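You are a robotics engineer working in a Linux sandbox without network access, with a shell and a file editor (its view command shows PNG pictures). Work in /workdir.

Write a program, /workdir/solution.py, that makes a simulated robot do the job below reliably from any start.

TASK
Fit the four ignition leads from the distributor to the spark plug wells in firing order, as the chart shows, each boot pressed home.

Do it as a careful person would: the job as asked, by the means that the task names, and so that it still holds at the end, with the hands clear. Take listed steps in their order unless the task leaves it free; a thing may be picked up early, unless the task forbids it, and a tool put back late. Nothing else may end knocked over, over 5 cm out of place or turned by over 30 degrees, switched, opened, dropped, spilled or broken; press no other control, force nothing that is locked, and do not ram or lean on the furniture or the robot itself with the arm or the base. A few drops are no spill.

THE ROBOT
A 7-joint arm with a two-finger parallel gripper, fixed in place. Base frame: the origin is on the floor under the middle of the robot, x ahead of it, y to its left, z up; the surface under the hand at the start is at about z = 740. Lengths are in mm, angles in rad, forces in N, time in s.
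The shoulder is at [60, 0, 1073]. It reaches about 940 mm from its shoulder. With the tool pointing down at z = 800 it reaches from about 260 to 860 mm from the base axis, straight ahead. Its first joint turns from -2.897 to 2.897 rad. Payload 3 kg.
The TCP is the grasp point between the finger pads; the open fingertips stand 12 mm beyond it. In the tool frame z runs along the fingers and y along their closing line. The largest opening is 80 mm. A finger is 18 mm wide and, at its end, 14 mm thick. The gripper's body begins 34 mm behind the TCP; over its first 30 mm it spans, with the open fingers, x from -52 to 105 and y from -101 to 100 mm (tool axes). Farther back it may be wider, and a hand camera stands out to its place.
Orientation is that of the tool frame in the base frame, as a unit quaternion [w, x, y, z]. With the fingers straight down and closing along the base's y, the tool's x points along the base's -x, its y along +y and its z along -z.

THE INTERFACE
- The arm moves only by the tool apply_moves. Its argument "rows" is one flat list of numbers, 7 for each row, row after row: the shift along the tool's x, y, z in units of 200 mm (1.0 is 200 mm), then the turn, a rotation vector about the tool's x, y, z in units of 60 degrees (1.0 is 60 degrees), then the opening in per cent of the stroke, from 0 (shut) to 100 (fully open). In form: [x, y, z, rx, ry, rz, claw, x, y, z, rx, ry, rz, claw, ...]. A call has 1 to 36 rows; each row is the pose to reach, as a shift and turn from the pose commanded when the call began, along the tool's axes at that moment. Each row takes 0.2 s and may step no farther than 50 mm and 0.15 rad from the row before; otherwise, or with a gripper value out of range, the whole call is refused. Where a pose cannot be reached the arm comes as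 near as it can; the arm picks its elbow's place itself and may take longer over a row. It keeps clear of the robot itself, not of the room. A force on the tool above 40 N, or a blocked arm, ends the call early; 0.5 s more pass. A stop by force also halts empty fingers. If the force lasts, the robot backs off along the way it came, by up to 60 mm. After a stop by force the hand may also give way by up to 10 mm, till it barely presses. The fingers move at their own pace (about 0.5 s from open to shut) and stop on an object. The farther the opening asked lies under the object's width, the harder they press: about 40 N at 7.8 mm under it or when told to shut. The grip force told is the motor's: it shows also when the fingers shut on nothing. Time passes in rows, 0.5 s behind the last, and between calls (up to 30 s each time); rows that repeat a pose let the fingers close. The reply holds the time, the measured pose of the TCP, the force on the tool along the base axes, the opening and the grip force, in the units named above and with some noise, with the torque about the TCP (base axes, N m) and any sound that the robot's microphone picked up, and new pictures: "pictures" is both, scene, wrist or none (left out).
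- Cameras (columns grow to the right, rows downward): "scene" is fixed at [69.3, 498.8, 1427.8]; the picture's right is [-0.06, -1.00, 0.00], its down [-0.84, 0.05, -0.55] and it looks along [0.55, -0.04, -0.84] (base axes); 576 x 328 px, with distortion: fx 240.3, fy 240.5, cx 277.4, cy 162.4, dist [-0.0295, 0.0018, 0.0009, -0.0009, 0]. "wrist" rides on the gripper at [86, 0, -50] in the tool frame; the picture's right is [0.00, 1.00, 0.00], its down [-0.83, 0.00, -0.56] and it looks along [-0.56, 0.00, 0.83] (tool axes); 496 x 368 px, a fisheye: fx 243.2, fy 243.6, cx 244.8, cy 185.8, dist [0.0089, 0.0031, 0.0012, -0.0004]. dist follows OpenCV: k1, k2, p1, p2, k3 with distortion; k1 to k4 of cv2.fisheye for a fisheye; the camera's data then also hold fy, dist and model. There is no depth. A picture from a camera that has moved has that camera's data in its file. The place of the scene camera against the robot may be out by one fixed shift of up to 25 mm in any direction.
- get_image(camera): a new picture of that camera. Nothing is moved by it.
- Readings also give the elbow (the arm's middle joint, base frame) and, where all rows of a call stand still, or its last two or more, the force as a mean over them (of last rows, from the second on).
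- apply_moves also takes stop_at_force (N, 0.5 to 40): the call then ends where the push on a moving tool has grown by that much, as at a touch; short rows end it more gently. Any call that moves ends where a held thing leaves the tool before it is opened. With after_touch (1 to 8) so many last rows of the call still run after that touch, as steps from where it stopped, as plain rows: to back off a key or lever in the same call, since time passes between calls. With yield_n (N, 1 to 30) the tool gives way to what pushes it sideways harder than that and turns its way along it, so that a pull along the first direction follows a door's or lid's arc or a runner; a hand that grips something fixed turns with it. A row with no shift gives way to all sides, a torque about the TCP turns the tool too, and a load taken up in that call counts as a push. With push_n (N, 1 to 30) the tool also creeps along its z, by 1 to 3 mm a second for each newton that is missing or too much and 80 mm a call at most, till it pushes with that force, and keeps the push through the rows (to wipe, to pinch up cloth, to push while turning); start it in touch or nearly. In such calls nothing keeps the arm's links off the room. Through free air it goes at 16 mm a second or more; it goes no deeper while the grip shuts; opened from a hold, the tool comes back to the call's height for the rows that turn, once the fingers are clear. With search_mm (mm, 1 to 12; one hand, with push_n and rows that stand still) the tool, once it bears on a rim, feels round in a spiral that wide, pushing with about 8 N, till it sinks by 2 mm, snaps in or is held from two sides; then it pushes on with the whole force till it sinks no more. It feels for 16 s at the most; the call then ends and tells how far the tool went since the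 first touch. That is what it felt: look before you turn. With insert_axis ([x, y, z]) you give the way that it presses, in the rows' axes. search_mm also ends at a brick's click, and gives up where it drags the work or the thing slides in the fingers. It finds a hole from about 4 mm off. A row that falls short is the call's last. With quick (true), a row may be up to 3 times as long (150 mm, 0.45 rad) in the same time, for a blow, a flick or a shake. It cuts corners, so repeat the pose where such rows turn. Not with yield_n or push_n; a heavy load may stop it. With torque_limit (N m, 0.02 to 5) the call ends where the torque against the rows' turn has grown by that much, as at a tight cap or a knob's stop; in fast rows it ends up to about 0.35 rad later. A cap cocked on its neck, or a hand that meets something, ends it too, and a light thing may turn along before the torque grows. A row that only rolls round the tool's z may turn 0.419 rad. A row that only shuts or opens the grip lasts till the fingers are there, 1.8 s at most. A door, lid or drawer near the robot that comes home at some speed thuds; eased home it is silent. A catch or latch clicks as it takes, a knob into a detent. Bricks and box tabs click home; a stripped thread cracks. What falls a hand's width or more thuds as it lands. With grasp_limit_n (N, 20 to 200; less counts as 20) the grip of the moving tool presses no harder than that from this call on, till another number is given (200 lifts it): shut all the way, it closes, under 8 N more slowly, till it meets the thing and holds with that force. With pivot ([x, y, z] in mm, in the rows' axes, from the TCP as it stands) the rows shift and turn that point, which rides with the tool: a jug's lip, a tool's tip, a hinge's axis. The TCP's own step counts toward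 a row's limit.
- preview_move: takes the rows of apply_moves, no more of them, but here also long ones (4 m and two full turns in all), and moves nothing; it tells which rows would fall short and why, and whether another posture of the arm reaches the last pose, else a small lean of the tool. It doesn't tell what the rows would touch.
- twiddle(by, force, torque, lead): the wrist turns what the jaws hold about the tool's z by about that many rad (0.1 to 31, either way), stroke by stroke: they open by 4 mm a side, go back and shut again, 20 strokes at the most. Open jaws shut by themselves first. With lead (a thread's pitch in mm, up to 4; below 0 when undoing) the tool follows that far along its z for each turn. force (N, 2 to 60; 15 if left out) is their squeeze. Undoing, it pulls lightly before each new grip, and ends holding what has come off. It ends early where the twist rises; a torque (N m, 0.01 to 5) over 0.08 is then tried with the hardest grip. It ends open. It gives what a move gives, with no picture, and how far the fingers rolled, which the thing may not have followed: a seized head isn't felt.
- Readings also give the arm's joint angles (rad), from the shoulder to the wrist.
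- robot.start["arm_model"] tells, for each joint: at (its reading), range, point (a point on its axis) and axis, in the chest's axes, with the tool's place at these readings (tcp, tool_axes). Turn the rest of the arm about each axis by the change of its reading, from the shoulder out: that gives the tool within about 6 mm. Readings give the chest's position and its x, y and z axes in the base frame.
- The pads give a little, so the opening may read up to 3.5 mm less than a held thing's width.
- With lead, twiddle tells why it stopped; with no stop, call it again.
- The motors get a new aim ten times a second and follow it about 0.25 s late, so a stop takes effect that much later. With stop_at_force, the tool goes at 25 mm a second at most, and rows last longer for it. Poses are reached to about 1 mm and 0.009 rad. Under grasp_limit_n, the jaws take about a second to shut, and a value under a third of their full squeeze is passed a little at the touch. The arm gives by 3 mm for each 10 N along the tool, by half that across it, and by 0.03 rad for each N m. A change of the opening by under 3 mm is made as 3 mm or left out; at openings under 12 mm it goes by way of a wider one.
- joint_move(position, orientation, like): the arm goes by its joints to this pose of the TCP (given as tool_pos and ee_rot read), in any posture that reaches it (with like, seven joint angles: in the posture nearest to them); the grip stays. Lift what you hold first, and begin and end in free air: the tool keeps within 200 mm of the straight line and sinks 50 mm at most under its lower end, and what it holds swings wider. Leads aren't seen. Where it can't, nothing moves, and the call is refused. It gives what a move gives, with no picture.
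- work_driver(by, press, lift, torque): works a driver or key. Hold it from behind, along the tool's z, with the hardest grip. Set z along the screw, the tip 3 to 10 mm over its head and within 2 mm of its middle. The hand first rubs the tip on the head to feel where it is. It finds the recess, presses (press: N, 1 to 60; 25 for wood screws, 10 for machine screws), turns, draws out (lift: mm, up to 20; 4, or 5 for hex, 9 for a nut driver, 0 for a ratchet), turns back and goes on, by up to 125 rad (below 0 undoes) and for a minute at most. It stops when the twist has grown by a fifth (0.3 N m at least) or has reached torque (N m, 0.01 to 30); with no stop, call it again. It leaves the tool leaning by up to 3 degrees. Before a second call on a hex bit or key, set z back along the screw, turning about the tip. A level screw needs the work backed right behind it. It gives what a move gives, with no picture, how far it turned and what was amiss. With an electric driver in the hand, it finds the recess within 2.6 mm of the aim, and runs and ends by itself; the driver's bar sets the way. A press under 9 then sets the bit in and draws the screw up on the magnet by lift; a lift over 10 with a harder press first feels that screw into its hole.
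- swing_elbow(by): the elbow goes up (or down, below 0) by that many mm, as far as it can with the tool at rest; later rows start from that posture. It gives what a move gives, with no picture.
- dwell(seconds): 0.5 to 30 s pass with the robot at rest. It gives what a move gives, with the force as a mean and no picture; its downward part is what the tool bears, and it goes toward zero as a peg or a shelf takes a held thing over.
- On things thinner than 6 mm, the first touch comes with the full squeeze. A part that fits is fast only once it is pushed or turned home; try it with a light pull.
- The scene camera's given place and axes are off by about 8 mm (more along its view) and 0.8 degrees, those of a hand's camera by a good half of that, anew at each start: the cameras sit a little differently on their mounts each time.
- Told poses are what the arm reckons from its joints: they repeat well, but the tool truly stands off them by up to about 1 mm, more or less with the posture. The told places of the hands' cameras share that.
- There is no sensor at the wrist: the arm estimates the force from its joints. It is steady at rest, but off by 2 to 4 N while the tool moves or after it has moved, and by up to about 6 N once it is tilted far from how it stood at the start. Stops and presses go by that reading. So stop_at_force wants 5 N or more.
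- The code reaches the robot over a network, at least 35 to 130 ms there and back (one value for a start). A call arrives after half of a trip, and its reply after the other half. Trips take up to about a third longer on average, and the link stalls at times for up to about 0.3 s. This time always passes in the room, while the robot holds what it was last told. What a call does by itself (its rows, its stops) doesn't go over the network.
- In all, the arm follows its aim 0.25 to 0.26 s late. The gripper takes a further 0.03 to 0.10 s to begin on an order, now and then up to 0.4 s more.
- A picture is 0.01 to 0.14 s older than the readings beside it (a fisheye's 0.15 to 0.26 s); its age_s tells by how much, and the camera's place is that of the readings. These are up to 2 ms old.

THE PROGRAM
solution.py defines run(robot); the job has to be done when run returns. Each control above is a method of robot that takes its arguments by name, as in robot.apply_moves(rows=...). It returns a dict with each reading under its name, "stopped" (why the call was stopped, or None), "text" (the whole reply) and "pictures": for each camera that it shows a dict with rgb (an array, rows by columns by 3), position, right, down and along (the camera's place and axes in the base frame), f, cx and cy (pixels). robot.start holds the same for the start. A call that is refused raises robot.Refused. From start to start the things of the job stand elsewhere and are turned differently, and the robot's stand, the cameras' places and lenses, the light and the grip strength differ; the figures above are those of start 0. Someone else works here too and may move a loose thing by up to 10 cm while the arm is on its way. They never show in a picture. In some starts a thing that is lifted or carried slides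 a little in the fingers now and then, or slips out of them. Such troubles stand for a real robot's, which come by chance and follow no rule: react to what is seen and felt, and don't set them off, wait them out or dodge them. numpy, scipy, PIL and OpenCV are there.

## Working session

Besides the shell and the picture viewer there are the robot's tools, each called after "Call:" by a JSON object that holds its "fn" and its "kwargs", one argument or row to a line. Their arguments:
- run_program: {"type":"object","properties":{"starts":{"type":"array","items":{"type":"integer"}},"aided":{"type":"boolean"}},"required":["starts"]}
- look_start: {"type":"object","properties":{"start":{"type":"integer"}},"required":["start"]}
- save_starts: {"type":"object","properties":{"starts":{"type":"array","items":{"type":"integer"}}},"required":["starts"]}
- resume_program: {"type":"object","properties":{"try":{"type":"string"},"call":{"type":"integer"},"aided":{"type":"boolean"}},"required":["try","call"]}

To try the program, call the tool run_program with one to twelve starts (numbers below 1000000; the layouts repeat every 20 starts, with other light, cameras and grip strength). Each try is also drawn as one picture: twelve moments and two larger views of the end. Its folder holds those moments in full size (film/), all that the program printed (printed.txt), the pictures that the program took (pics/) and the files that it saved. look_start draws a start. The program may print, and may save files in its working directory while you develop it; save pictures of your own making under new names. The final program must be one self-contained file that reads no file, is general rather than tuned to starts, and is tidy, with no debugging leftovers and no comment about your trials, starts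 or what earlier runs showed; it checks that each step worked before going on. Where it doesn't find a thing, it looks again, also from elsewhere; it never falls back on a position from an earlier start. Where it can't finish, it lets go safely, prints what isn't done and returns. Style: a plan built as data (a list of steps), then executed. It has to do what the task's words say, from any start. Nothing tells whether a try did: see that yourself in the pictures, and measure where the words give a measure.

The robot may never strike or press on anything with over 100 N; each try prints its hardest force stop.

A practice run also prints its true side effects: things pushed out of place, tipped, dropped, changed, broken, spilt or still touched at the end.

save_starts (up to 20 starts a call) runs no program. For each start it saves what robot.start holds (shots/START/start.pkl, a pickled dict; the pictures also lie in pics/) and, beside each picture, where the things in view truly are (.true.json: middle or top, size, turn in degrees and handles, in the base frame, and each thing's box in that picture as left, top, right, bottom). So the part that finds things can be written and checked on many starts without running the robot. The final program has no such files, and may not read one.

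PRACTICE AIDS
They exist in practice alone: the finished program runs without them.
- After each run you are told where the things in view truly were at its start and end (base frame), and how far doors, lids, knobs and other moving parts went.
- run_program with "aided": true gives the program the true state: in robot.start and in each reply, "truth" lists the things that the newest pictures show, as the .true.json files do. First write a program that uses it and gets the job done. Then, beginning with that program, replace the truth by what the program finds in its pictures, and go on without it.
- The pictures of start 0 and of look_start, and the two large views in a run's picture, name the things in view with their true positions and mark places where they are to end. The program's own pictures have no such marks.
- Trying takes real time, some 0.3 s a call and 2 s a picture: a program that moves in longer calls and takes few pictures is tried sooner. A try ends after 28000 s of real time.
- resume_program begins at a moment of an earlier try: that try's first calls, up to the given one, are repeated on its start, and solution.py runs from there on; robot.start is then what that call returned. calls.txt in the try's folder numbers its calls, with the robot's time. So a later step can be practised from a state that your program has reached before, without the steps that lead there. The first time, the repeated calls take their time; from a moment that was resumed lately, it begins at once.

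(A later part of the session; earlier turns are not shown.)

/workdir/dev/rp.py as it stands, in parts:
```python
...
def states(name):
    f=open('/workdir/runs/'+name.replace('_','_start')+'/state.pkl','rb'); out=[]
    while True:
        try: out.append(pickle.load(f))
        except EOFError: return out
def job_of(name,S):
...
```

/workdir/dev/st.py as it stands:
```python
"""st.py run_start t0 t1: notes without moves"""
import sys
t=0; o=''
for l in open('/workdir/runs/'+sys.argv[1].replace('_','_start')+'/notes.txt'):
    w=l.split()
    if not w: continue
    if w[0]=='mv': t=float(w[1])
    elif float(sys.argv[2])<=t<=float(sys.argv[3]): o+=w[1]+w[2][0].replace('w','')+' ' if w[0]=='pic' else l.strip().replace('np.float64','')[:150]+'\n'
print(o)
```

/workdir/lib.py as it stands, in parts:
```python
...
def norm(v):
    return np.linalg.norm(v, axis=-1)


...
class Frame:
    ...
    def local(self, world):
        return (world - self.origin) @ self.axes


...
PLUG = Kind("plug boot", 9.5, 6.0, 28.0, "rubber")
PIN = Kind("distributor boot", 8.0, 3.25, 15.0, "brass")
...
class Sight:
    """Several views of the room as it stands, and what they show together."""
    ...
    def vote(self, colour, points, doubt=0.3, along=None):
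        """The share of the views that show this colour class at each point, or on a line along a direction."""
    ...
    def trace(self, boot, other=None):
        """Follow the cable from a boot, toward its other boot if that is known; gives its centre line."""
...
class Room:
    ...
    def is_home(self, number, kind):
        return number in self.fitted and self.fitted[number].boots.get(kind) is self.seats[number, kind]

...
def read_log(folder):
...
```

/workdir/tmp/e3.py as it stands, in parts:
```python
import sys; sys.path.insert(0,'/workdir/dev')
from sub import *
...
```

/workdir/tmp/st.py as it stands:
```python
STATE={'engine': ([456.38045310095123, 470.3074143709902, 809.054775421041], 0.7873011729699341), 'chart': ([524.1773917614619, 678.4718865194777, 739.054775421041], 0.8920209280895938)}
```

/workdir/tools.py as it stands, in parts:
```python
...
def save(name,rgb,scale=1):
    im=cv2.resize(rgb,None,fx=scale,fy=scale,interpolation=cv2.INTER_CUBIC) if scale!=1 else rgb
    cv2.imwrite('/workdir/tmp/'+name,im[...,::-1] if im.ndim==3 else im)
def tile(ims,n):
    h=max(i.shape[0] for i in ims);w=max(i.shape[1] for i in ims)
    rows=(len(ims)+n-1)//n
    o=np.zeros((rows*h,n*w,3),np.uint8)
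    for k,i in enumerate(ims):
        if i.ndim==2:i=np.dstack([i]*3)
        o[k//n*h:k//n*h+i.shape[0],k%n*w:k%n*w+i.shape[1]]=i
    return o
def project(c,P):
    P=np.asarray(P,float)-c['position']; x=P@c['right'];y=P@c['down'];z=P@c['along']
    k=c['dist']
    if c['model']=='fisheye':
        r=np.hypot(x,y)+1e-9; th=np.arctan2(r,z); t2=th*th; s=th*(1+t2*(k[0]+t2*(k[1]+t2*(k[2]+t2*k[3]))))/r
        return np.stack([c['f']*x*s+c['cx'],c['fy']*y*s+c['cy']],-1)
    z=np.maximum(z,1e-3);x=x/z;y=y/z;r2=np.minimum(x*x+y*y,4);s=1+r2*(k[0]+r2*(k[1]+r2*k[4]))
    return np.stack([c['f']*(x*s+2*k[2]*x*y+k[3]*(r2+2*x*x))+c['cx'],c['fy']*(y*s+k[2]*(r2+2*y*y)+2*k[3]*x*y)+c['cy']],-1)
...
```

View /workdir/tmp/v.png

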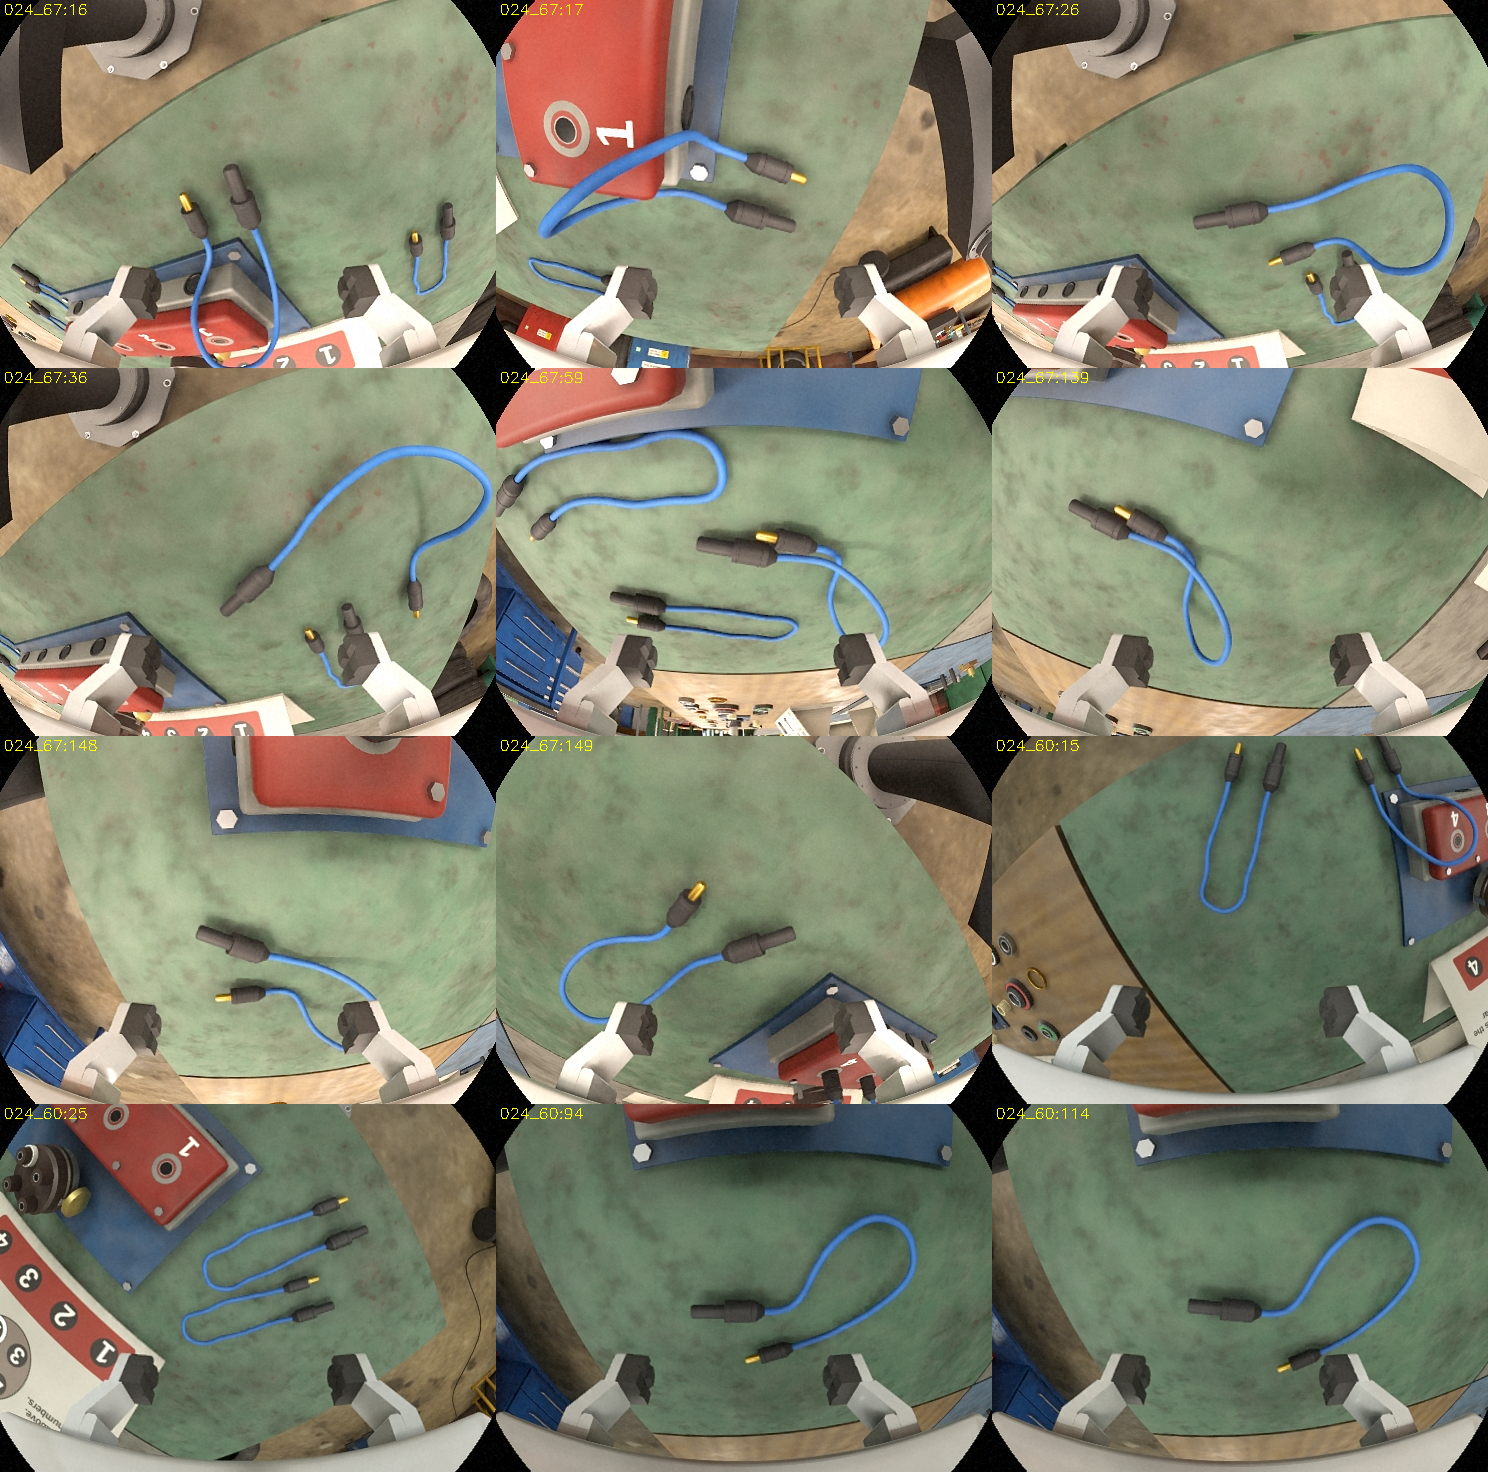

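```bash
cd /workdir && cat > dev/t40.py <<'E'
import sys; sys.path.insert(0,'/workdir'); sys.path.insert(0,'/workdir/dev')
from rp import *
import tools
lib.note=lambda *a:None
ims=[]
for name,n in (('024_67',47),('020_57',159),('019_29',40),('019_31',71)):
    S=[s for s in states(name) if s['n']==n][0]; job=job_of(name,S); room=job.room
    V=read_log('/workdir/runs/'+name.replace('_','_start'))[:n]; views=[]
    for v in V[::-1]:
        if v.tool is None or v.tag!=V[-1].tag or len(views)>=12: break
        views.append(v)
    sight=Sight(views,room.engine)
    for num,lead in room.fitted.items():
        if room.is_home(num,PIN): continue
        line=sight.trace(lead.boots[PLUG])
        print(name,len(views),(sight.vote('ridge',line)[-14:]).round(1),'\n',(sight.vote('ridge',lead.line)[-14:]).round(1), room.engine.local(line[-1]).round())
        T=[t for v in views for t in v.truth or [] if 'distrib' in t['name']]; t=min(T,key=lambda t:norm(line[-1]-t['centre'])); print('  true',room.engine.local(np.array(t['centre'])).round(),t['tilt'])
        for v in (views[0],views[1],views[-2]):
            im=np.clip(np.asarray(v.picture['rgb']),0,255).astype(np.uint8).copy()
            for L,c in ((lead.line,(255,0,255)),(line,(255,255,0))):
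                for p in v.project(L): cv2.circle(im,tuple(np.round(p).astype(int).tolist()),1,c,-1)
            ims.append(im)
tools.save('v.png',tools.tile(ims,3))
E
python dev/t40.py
```

```text
024_67 6 [0.8 0.8 0.8 0.8 0.8 0.8 0.8 0.8 0.9 0.9 0.9 0.9 0.9 0.7] 
 [0.8 0.8 0.8 0.8 0.8 0.8 0.8 0.8 0.9 0.9 0.9 0.9 0.8 0.6] [ -7.  56. -15.]
  true [ -3.  66. -38.] 23
020_57 12 [0.7 0.7 0.7 0.7 0.7 0.7 0.8 0.8 0.8 0.8 0.7 0.8 0.8 0.8] 
 [0.7 0.7 0.7 0.7 0.7 0.7 0.8 0.8 0.9 0.9 0.8 0.8 0.8 0.8] [20. 99. 68.]
  true [20. 97. 37.] 0
019_29 8 [1.  0.9 0.9 0.9 0.9 0.9 1.  0.9 0.9 0.9 0.9 0.9 0.9 1. ] 
 [0.9 0.9 0.9 0.9 0.9 0.9 1.  0.9 0.9 0.9 1.  1.  1.  0.9] [-11.  57.  14.]
  true [ 7. 55. -5.] 41
019_31 8 [0.7 0.7 0.7 0.7 0.7 0.7 0.7 0.7 0.7 0.7 0.6 0.6 0.6 0.7] 
 [0.7 0.7 0.7 0.7 0.7 0.7 0.7 0.7 0.6 0.7 0.6 0.6 0.6 0.7] [177. -50. -11.]
  true [177. -48. -36.] 8
```

View /workdir/tmp/v.png

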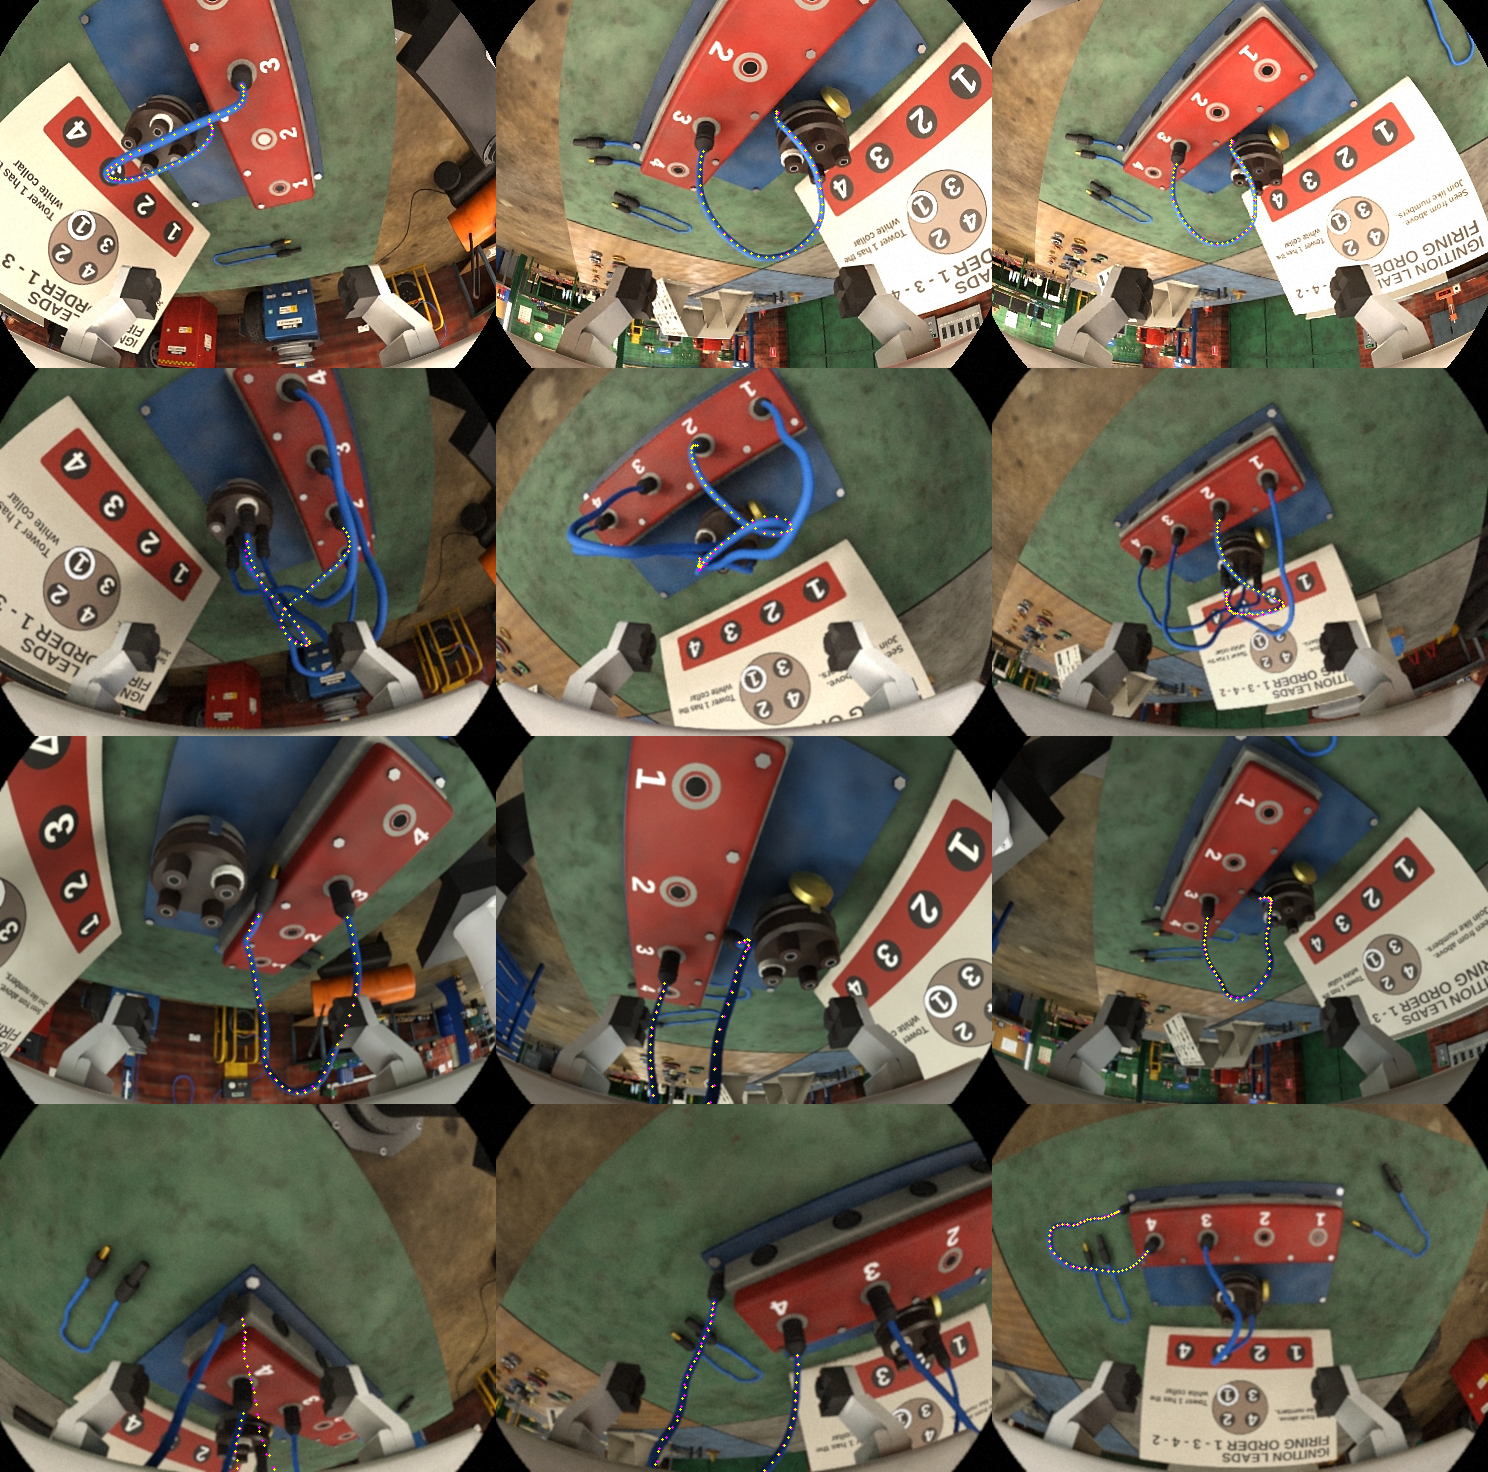

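```bash
cd /workdir && python dev/st.py 024_77 433 850 | grep -v "^found\|^pairs\|^try\|^wall" | sed 's/found [a-z ]*boot.*//; s/ q \[.*//' | cut -c1-140 | head -50; grep -B3 "did not close" runs/024_start77/notes.txt | sed 's/ q \[.*//' | cut -c1-120
```

```text
STEP seat the third lead's plug boot 0 433.20
49 50 51 52 53 
loose ['pd-1', 'p-1', 'd1']
choices [(56, 120), (87, -24), (54, 60)]
54 55 truth study est-true [ 0.03  0.13 -0.43] tilt 90.00 87 yaw -63.00
move cost 83.71 alpha 110 [19.2  0.  -2.7] [233, -81, -19] h158 t[0, 33] -> [233, -81, 305] h158 t[0, 0]
56 TROUBLE the fingers did not close on the cable alone
57 58s STEP seat the third lead's plug boot 1 504.40
59 60 61 62 63 
loose ['pd-1', 'pd-1']
choices [(22, 60), (110, 0)]
64 65 truth study est-true [ 0.1  -0.   -0.43] tilt 90.00 87 yaw -63.00
move cost 103.67 alpha 90 [19.  0. 10.] [238, -46, -42] h110 t[0, 9] -> [238, -46, 305] h110 t[0, 0]
66 TROUBLE the fingers did not close on the cable alone
67 68s STEP seat the third lead's plug boot 2 574.20
69 70 71 72 73 
loose ['pd-1', 'p-1', 'd1']
choices [(54, 60), (85, -32), (54, 120)]
74 75 truth study est-true [ 0.21  0.34 -0.43] tilt 90.00 87 yaw -63.00
move cost 99.33 alpha -90 [-19.   0.   4.] [232, -80, -28] h5 t[-26, -38] -> [232, -80, 305] h5 t[0, 0]
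76 TROUBLE the fingers did not close on the cable alone
77 78s STEP seat the third lead's plug boot 3 643.20
79 80 81 82 83 
loose ['pd-1', 'pd-1']
choices [(22, 60), (54, 0)]
84 85 truth study est-true [ 0.38  0.06 -0.43] tilt 90.00 87 yaw -63.00
move cost 101.80 alpha -70 [-15.4   0.   13.4] [301, -23, -55] h163 t[0, -20] -> [301, -23, 305] h163 t[0, 0]
86 ready 0.71
87 88s hang ahead/left/up [ 7.28 -0.75 -9.4 ] tilt 73
move cost 11.51 alpha -70 [-15.3   0.   13.3] [236, -170, 490] h146 t[0, 0] -> [311, -59, -54] h146 t[0, -20]
89 90 91 92 93 
loose ['pd-1', 'pd-1']
choices [(4, 0), (15, 0)]
94 95 truth study est-true [ 0.6  -0.73 -0.43] tilt 90.00 90 yaw -141.00
move cost 3.66 alpha 45 [ 8.3  0.  18.6] [291, 38, -53] h-96 t[0, 45] -> [291, 38, 305] h-96 t[0, 0]
96 ready 0.83
97 move cost 3.24 alpha 45 [ 7.9  0.  18.5] [-89, -109, 490] h15 t[0, 0] -> [-121, -7, 19] h15 t[0, -45]
landing [-72.  16.   0.]
98 truth held est-true [ 1.17  0.89 -0.74] tilt 0.21 4 yaw -18.00
press [-0.34 -1.13 -0.49] 5 [-2.2 -2.7 -1.8]
STEP seat the third lead's distributor boot 0 849.90

   pic 56 wrist seat the third lead's plug boot
   mv 487.40 [527.9 141.5 790.9] err [0.  0.2 0.1] F [-1.  -0.7  0.7] w 0.00
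   mv 488.70 [527.9 141.7 791. ] err [0. 0. 0.] F [-1.  -0.6  0.6] w 20.00
  TROUBLE the fingers did not close on the cable alone
--
   pic 66 wrist seat the third lead's plug boot
   mv 556.40 [556.3 163.3 766.9] err [-0.1  0.1  0. ] F [-2.2  0.   1.2] w 0.00
   mv 557.90 [556.2 163.4 766.9] err [ 0.1 -0.1  0. ] F [-2.2 -0.   1.2] w 14.00
  TROUBLE the fingers did not close on the cable alone
--
   pic 76 wrist seat the third lead's plug boot
   mv 625.70 [527.5 141.6 782.5] err [0.  0.  0.1] F [-1.8 -0.2 -0.4] w 0.00
   mv 627.10 [527.5 141.6 782.6] err [0. 0. 0.] F [-1.8 -0.2 -0.4] w 20.00
  TROUBLE the fingers did not close on the cable alone
```

```bash
cd /workdir && cp -r src tmp/src_024 && wc -l src/*.py && cat src/a_head.py src/b_view.py src/c_engine.py
```

```text
    99 src/a_head.py
   129 src/b_view.py
   187 src/c_engine.py
   359 src/d_leads.py
   134 src/e_room.py
   214 src/f_arm.py
   432 src/g_plan.py
    62 src/g_touch.py
   228 src/h1_hand.py
   172 src/h2_scout.py
   171 src/i_job.py
  2187 total
"""Fit four ignition leads between the distributor and the spark plug wells.

Lengths are in mm and angles in rad, in the robot's base frame unless a name says otherwise.
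The engine frame has its origin on the valve cover midway between the wells; u runs from
well 1 to well 4 and v toward the distributor.
"""
from collections import Counter
from collections.abc import Callable
from contextlib import suppress
from dataclasses import dataclass, field, replace
from functools import cached_property, partial
from itertools import permutations, product

import cv2
import numpy as np
from scipy import ndimage
from scipy.optimize import least_squares
from scipy.spatial import cKDTree
from scipy.spatial.transform import Rotation

DEG = np.pi / 180
UP = np.array([0.0, 0.0, 1.0])

TABLE_Z = 740.0
TABLE_COLOUR = np.array([86.0, 100.0, 77.0])
COVER_HEIGHT = 70.0
WELLS = np.array([[u, 0.0, 0.0] for u in (-123, -41, 41, 123)])
TOWERS = np.array([[20, 98, 26.4], [-20, 98, 26.4], [-20, 138, 26.4], [20, 138, 26.4]])  # clockwise
CHART_LEAN = 28 * DEG
CHART_TOWERS = np.array([[26, 148], [-26, 148], [-26, 200], [26, 200]])  # across and up its face, clockwise


class Trouble(Exception):
    """A step did not work."""


# ---------------------------------------------------------------- geometry

def unit(v):
    v = np.asarray(v, float)
    return v / np.maximum(np.linalg.norm(v, axis=-1, keepdims=True), 1e-12)


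def norm(v):
    return np.linalg.norm(v, axis=-1)


def wrap(angle):
    return (angle + np.pi) % (2 * np.pi) - np.pi


def level(azimuth):
    """The level unit vector with this azimuth."""
    return np.stack([np.cos(azimuth), np.sin(azimuth), np.zeros_like(azimuth)], -1)


def azimuth_of(v):
    return np.arctan2(v[..., 1], v[..., 0])


def turn(rotvec):
    return Rotation.from_rotvec(rotvec).as_matrix()


def rotvec_of(matrix):
    return Rotation.from_matrix(matrix).as_rotvec()


def swing(a, b):
    """The rotation vector of the shortest turn that takes direction a to direction b."""
    axis = np.cross(a, b)
    return unit(axis) * np.arctan2(norm(axis), np.sum(a * b, -1))[..., None]


def across(axis):
    """Two unit vectors at right angles to this axis and to each other."""
    first = unit(np.cross(axis, np.where(np.abs(axis[..., 2:]) < 0.9, UP, [1.0, 0, 0])))
    return first, np.cross(axis, first)


def lean(heading, tilt):
    """Tool axes with the fingers tilted from straight down toward the heading, the camera behind."""
    z = np.sin(tilt) * level(heading) - np.cos(tilt) * UP
    x = -np.cos(tilt) * level(heading) - np.sin(tilt) * UP
    return np.stack([x, np.cross(z, x), z], -1)


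def lattice(*ticks):
    """All combinations of these coordinates, one in each row."""
    return np.stack(np.meshgrid(*ticks, indexing="ij"), -1).reshape(-1, len(ticks)).astype(float)


def span(low, high, step):
    return np.linspace(low, high, int(round((high - low) / step)) + 1)


def ramp(x, zero, one):
    return np.clip((x - zero) / (one - zero), 0, 1)


# ---------------------------------------------------------------- pictures

class View:
    """A picture, its camera and the colour classes of its pixels."""

    def __init__(self, picture, tool=None, masks=()):
        self.picture, self.tool, self.masks = picture, tool, list(masks)
        self.middle = np.array([picture["cx"], picture["cy"]])
        self.remount(np.zeros(7))

    def remount(self, mount):
        """Correct the camera's told place by a shift and a turn along its own axes, and its focal length."""
        self.mount = mount
        told = np.array([self.picture[name] for name in ("right", "down", "along")], float).T
        self.position = np.array(self.picture["position"], float) + told @ mount[:3]
        self.axes = told @ turn(mount[3:6])
        self.focal = np.array([self.picture["f"], self.picture.get("fy", self.picture["f"])]) * (1 + mount[6])
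        return self

    def without(self, masks):
        """This view, blind to some convex bodies, each given by its corners."""
        return View(self.picture, self.tool, self.masks + masks).remount(self.mount)

    def project(self, points):
        x, y, z = np.moveaxis((points - self.position) @ self.axes, -1, 0)
        k = self.picture.get("dist", np.zeros(5))
        if self.picture.get("model") == "fisheye":
            radius = np.hypot(x, y) + 1e-9
            angle = np.arctan2(radius, z)
            a2 = angle * angle
            scale = angle * (1 + a2 * (k[0] + a2 * (k[1] + a2 * (k[2] + a2 * k[3])))) / radius
        else:
            z = np.maximum(z, 1e-3)
            r2 = np.minimum((x * x + y * y) / (z * z), 3)
            scale = (1 + r2 * (k[0] + r2 * k[1])) / z
        return np.stack([x * scale, y * scale], -1) * self.focal + self.middle

    def sample(self, image, points):
        """The values of an image of this view where these points show; 0 outside it."""
        return pick(image, self.project(points))

    @cached_property
    def colour(self):
        return cv2.GaussianBlur(np.asarray(self.picture["rgb"], np.float32), (0, 0), 0.6)

    @cached_property
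    def shares(self):
        """The shares of red, green and blue in each pixel."""
        lifted = self.colour + 6
        return np.moveaxis(lifted / lifted.sum(-1, keepdims=True), -1, 0)

    @cached_property
    def seen(self):
        """1 where the picture shows neither a masked body nor the lens's rim."""
        rows, columns = np.indices(self.colour.shape[:2])
        mask = np.ones(rows.shape, np.uint8)
        if self.tool is not None:
            mask[np.hypot(columns - self.middle[0], rows - self.middle[1]) > 1.07 * self.focal[0]] = 0
        for corners in self.masks:
            cv2.fillConvexPoly(mask, cv2.convexHull(self.project(corners).round().astype(np.int32)), 0)
        return cv2.erode(mask, np.ones((5, 5), np.uint8), borderValue=0).astype(np.float32)

    @cached_property
    def red(self):
        r, g, _ = self.shares
        return ramp(r - g, 0.17, 0.3) * self.seen

    @cached_property
    def blue(self):
        r, g, b = self.shares
        return ramp(b - np.maximum(r, g), 0.03, 0.11) * self.seen

    @cached_property
    def green(self):
        r, g, b = self.shares
        return ramp(g - (r + b) / 2, 0.02, 0.04) * ramp(g - np.maximum(r, b), -0.03, 0) * self.seen

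    @cached_property
    def cable(self):
        r, g, b = self.shares
        return ramp(b - np.maximum(r, g), 0.09, 0.19) * self.seen

    @cached_property
    def ridge(self):
        """Like cable, but highest along the middle of a thin stripe."""
        fine, wide = (cv2.GaussianBlur(self.cable, (0, 0), sigma) for sigma in (1.5, 9))
        return 1.4 * fine * (1 - 0.7 * wide)

    @cached_property
    def opponent(self):
        """Brightness and two colour differences, for finding edges."""
        mix = np.array([[1 / 3, 1 / 3, 1 / 3], [-1.25, 2.5, -1.25], [0.8, 0, -0.8]], np.float32)
        return cv2.GaussianBlur(self.colour, (0, 0), 0.6) @ mix.T

    @cached_property
    def brass(self):
        """Yellow to red, as brass mirrors the cover that it stands on."""
        r, g, b = self.shares
        return ramp(r - b, 0.1, 0.18) * ramp(r - g, -0.02, 0.03) * self.seen

    @cached_property
    def rubber(self):
        """Dark grey, also where the cover's red blurs into it."""
        r, g, b = self.shares
        grey = ramp(np.abs(g - (r + b) / 2), 0.048, 0.018) * ramp(np.abs(r - b - 0.04), 0.14, 0.07)
        tinged = ramp(np.abs(r - g - 0.1), 0.14, 0.06) * ramp(np.abs(g - b - 0.01), 0.055, 0.025)
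        return np.maximum(grey, tinged) * ramp(self.colour.max(-1), 115, 80) * self.seen


def pick(image, pixels):
    """Interpolate an image at any array of pixel places."""
    flat = pixels.reshape(-1, 2).astype(np.float32)
    count = len(flat)
    sheet = np.concatenate([flat, np.zeros((1024 - count % 1024, 2), np.float32)]).reshape(-1, 1024, 2)
    values = cv2.remap(image, sheet, None, cv2.INTER_LINEAR)
    return values.reshape((-1,) + image.shape[2:])[:count].reshape(pixels.shape[:-1] + image.shape[2:])


def hand_outline(pose, opening):
    """Convex parts of what the wrist camera sees of the hand."""
    gap = opening / 2
    parts = [lattice((-60, 22), (y, y + 21), (-70, -29)) for y in range(-105, 105, 21)]
    for side in (-1, 1):
        pad = lattice((-10, 10), side * np.array([gap - 1, gap + 15]), (-8, 13))
        root = lattice((-12, 12), side * np.array([gap + 8, gap + 29]), (-40, -24))
        parts += [pad, root, np.concatenate([pad[pad[:, 2] < 0], root[root[:, 2] > -30]])]
    return [pose[0] + part @ pose[1].T for part in parts]


# ---------------------------------------------------------------- finding the engine

@dataclass
class Frame:
    """An upright frame; its second axis has this azimuth."""
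    origin: np.ndarray
    azimuth: float

    @property
    def axes(self):
        return np.column_stack([level(self.azimuth - np.pi / 2), level(self.azimuth), UP])

    def world(self, local):
        return self.origin + np.asarray(local, float) @ self.axes.T

    def local(self, world):
        return (world - self.origin) @ self.axes


def placed(frames, local):
    """Points of a pattern placed in each of many frames, given as rows of x, y, z and azimuth."""
    u, v = level(frames[:, 3] - np.pi / 2)[:, None], level(frames[:, 3])[:, None]
    return frames[:, None, :3] + local[:, :1] * u + local[:, 1:2] * v + local[:, 2:] * UP


def engine_match(view, frames):
    """How well (up to 1) the red cover, its rings and the blue plate show in each of these frames."""
    ring = np.concatenate([well + 12.5 * level(span(0, 300, 60) * DEG) for well in WELLS])
    cover = np.concatenate([lattice((-148, -97, -67, -15, 15, 67, 97, 148), (-36, -10, 18), [0]),
                            lattice(WELLS[:, 0], (22, 37), [0])])
    beside = np.concatenate([lattice(span(-150, 150, 50), (-78, 66), [0]), lattice((-180, 180), (-30, 0, 30), [0])])
    plate = lattice((-165, -125, -85, 85, 125, 165), (110, 150), [-61])
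    red, blue = 2 * view.red - view.seen, 2 * view.blue - view.seen
    terms = ((red, cover, 0.4), (red, ring, -0.15), (red, beside, -0.25), (blue, plate, 0.2))
    return sum(weight * view.sample(image, placed(frames, pattern)).mean(1) for image, pattern, weight in terms)


def climb(score, seeds, steps, rounds=4, keep=12):
    """Maximise a score of rows of numbers by ever finer lattices round the best rows."""
    moves = lattice(*[(-step, 0, step) if step else [0] for step in steps])
    rows = seeds[np.argsort(-score(seeds))[:keep]]
    for size in np.repeat(0.5 ** np.arange(rounds), 2):
        tried = rows[:, None] + size * moves
        values = score(tried.reshape(-1, len(steps))).reshape(len(rows), -1)
        rows, best = tried[np.arange(len(rows)), values.argmax(1)], values.max(1)
    order = np.argsort(-best)
    return rows[order], best[order]


def spot_engine(view):
    """The likeliest engine frame in one picture, and its score."""
    height = TABLE_Z + COVER_HEIGHT
    places = lattice(span(-900, 900, 14), span(-900, 900, 14), [height])
    places = places[view.sample(cv2.dilate(view.red, np.ones((9, 9))), places) > 0.5]
    if not len(places):
        return None, -1.0
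    azimuths = span(0, 352, 8) * DEG
    seeds = np.column_stack([np.repeat(places, len(azimuths), 0), np.tile(azimuths, len(places))])
    rows, scores = climb(lambda frames: engine_match(view, frames), seeds, (8, 8, 0, 4 * DEG), keep=30)
    return Frame(rows[0, :3], rows[0, 3]), scores[0]


def white_balance(view, engine):
    """The gains for red, green and blue that take the camera's colour cast off the table round the engine."""
    table = engine.world(np.concatenate([lattice(span(-280, 280, 10), (-130, -110, -90), [-COVER_HEIGHT]),
                                         lattice((-270, -240, 240, 270), span(-60, 160, 10), [-COVER_HEIGHT])]))
    gains = TABLE_COLOUR / np.median(view.sample(view.colour, table)[view.sample(view.seen, table) > 0.9], 0)
    return np.clip(np.nan_to_num(gains / gains.mean(), nan=1), 0.8, 1.25)


def patch(view, image, centre, reach, step):
    """A square of the level plane round a point, as seen from above; rows go along x."""
    ticks = span(-reach, reach, step)
    points = (centre + lattice(ticks, ticks, [0])).reshape(len(ticks), len(ticks), 3)
    return view.sample(image, points), points


def find_ring(view, centre, is_well, reach):
    """The pixel at the middle of the well's or tower's ring near a point; None if it doesn't show."""
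    step, size = 0.25, 18.0 if is_well else 7.0
    red, green, _ = np.moveaxis(view.colour, -1, 0)
    image, points = patch(view, red - green if is_well else green, centre, size + reach, step)
    if patch(view, view.seen, centre, size, 2)[0].mean() < 0.97:
        return None
    ticks = span(-size, size, step)
    radius = np.hypot(*np.meshgrid(ticks, ticks))
    if is_well:
        shapes = [(radius > 15) + 0.7 * ((radius > 7.5) & (radius < 10))]
    else:
        shapes = [(radius < 5.0) * np.where(radius > 3.5, 1.0, inner) for inner in (-0.4, 0.2, 1.0)]
    blur = 0.9 * norm(centre - view.position) / view.focal[0] / step
    scores = np.max([cv2.matchTemplate(image, cv2.GaussianBlur(shape.astype(np.float32), (0, 0), blur),
                                       cv2.TM_CCOEFF_NORMED) for shape in shapes], 0)
    row, column = np.unravel_index(scores.argmax(), scores.shape)
    if scores.max() < 0.6 or min(row, column) == 0 or max(row, column) == len(scores) - 1:
        return None
    return view.project(points[row + len(ticks) // 2, column + len(ticks) // 2])


def calibrate(views, engine):
    """Fit the wrist camera's mount, the engine's frame and its eight sockets to several views."""
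    nominal = np.concatenate([WELLS, TOWERS])

    def unpack(x):
        frame = Frame(engine.origin + x[7:10], engine.azimuth + x[10] / 200)
        return x[:7] / [1, 1, 1, 200, 200, 200, 1000], frame, frame.world(nominal + x[11:].reshape(-1, 3))

    def misfit(x):
        mount, _, sockets = unpack(x)
        errors = [view.remount(mount).project(sockets[index]) - pixel for view, index, pixel in sightings]
        return np.concatenate(errors + [x[:7] / 20, x[9:10] / 3, x[11:] / 1.5])

    x = np.zeros(11 + nominal.size)
    for reach, count in ((16, 4), (6, 8), (3, 8)):
        mount, _, sockets = unpack(x)
        sightings = [(view, index, find_ring(view.remount(mount), sockets[index], index < 4, reach))
                     for view in views for index in range(count)]
        sightings = [sighting for sighting in sightings if sighting[2] is not None]
        fit = least_squares(misfit, x, loss="soft_l1", f_scale=0.6)
        x = fit.x
    errors = np.abs(misfit(x)[:2 * len(sightings)])
    note("calibrate", len(sightings), "rms", np.sqrt(np.mean(errors ** 2)), "max", errors.max(), "mount", x[:7], "z", unpack(x)[1].origin)  # DEV
    if len(sightings) < 20 or np.median(errors) > 1:
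        raise Trouble("the engine does not show clearly enough")
    return unpack(x)


def on_chart(points):
    """Points given across and up the chart's face, in the frame at the middle of its lower edge."""
    return points @ np.array([[1, 0, 0], [0, np.sin(CHART_LEAN), np.cos(CHART_LEAN)]])


def spot_chart(views, engine):
    """The frame of the chart that stands behind the engine, found by its red strip."""
    strip = on_chart(np.concatenate([lattice(span(-154, 154, 22), (27, 84)), lattice((-154, -82, 0, 82, 154), [56])]))
    around = on_chart(np.concatenate([lattice(span(-154, 154, 22), (12, 99)),
                                      lattice([-169, *WELLS[:, 0], 169], (44, 68))]))

    def score(frames):
        return np.mean([view.sample(2 * view.red - view.seen, placed(frames, pattern)).mean(1) * sign
                        for view in views for pattern, sign in ((strip, 1), (around, -1))], 0)

    seeds = lattice(span(-300, 300, 25), span(140, 400, 13), [-COVER_HEIGHT], span(-40, 40, 8) * DEG)
    seeds = np.column_stack([engine.world(seeds[:, :3]), engine.azimuth + seeds[:, 3]])
    rows, scores = climb(score, seeds, (10, 10, 0, 4 * DEG))
    note("chart", engine.local(rows[0, :3]), wrap(rows[0, 3] - engine.azimuth) / DEG, scores[0])  # DEV
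    if scores[0] < 0.15:
        raise Trouble("the chart is not in sight")
    return Frame(rows[0, :3], rows[0, 3])


def read_chart(views, chart):
    """The cylinders' numbers round the chart's distributor, clockwise from 1.

    The figures on the drawn cap are compared with the figures 1 to 4 on the drawn cover.
    """
    disc = lattice(span(-1, 1, 0.1), span(-1, 1, 0.1))
    disc = disc[norm(disc) <= 1]

    def glyphs(view, centres, radius):
        points = chart.world(on_chart(centres[:, None] + radius * disc))
        grey = view.sample(view.colour[..., 1], points)
        return unit(grey - grey.mean(1, keepdims=True)) * (view.sample(view.seen, points).min() > 0.99)

    figures = unit([sum(glyphs(view, np.array([[u, 56]]), 19.5)[0] for view in views) for u in WELLS[:, 0]])
    shifts = lattice(span(-5, 5, 1), span(-5, 5, 1))
    likeness = np.array([np.max([(glyphs(view, centre + shifts, 14) @ figures.T).max(0) for view in views], 0)
                         for centre in CHART_TOWERS])
    ranked = sorted(permutations(range(4)), key=lambda order: -likeness[range(4), order].sum())
    best, second = (likeness[range(4), order] for order in ranked[:2])
    note("read", ranked[0], best, second)  # DEV
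    if best.min() < 0.6 or best.sum() - second.sum() < 0.15:
        raise Trouble("the chart can't be read")
    return [int(number) + 1 for number in np.roll(ranked[0], -ranked[0].index(0))]


def collared_tower(views, towers):
    """The index of the tower with the white collar."""
    collar = 11.2 * level(span(0, 345, 15) * DEG) - 14 * UP
    brightness = np.median([view.sample(view.colour.min(-1) * view.seen, towers[:, None] + collar).mean(1)
                            for view in views], 0)
    note("collar", brightness)  # DEV
    if brightness.max() < 1.25 * np.sort(brightness)[-2]:
        raise Trouble("no tower shows a white collar")
    return int(brightness.argmax())
```

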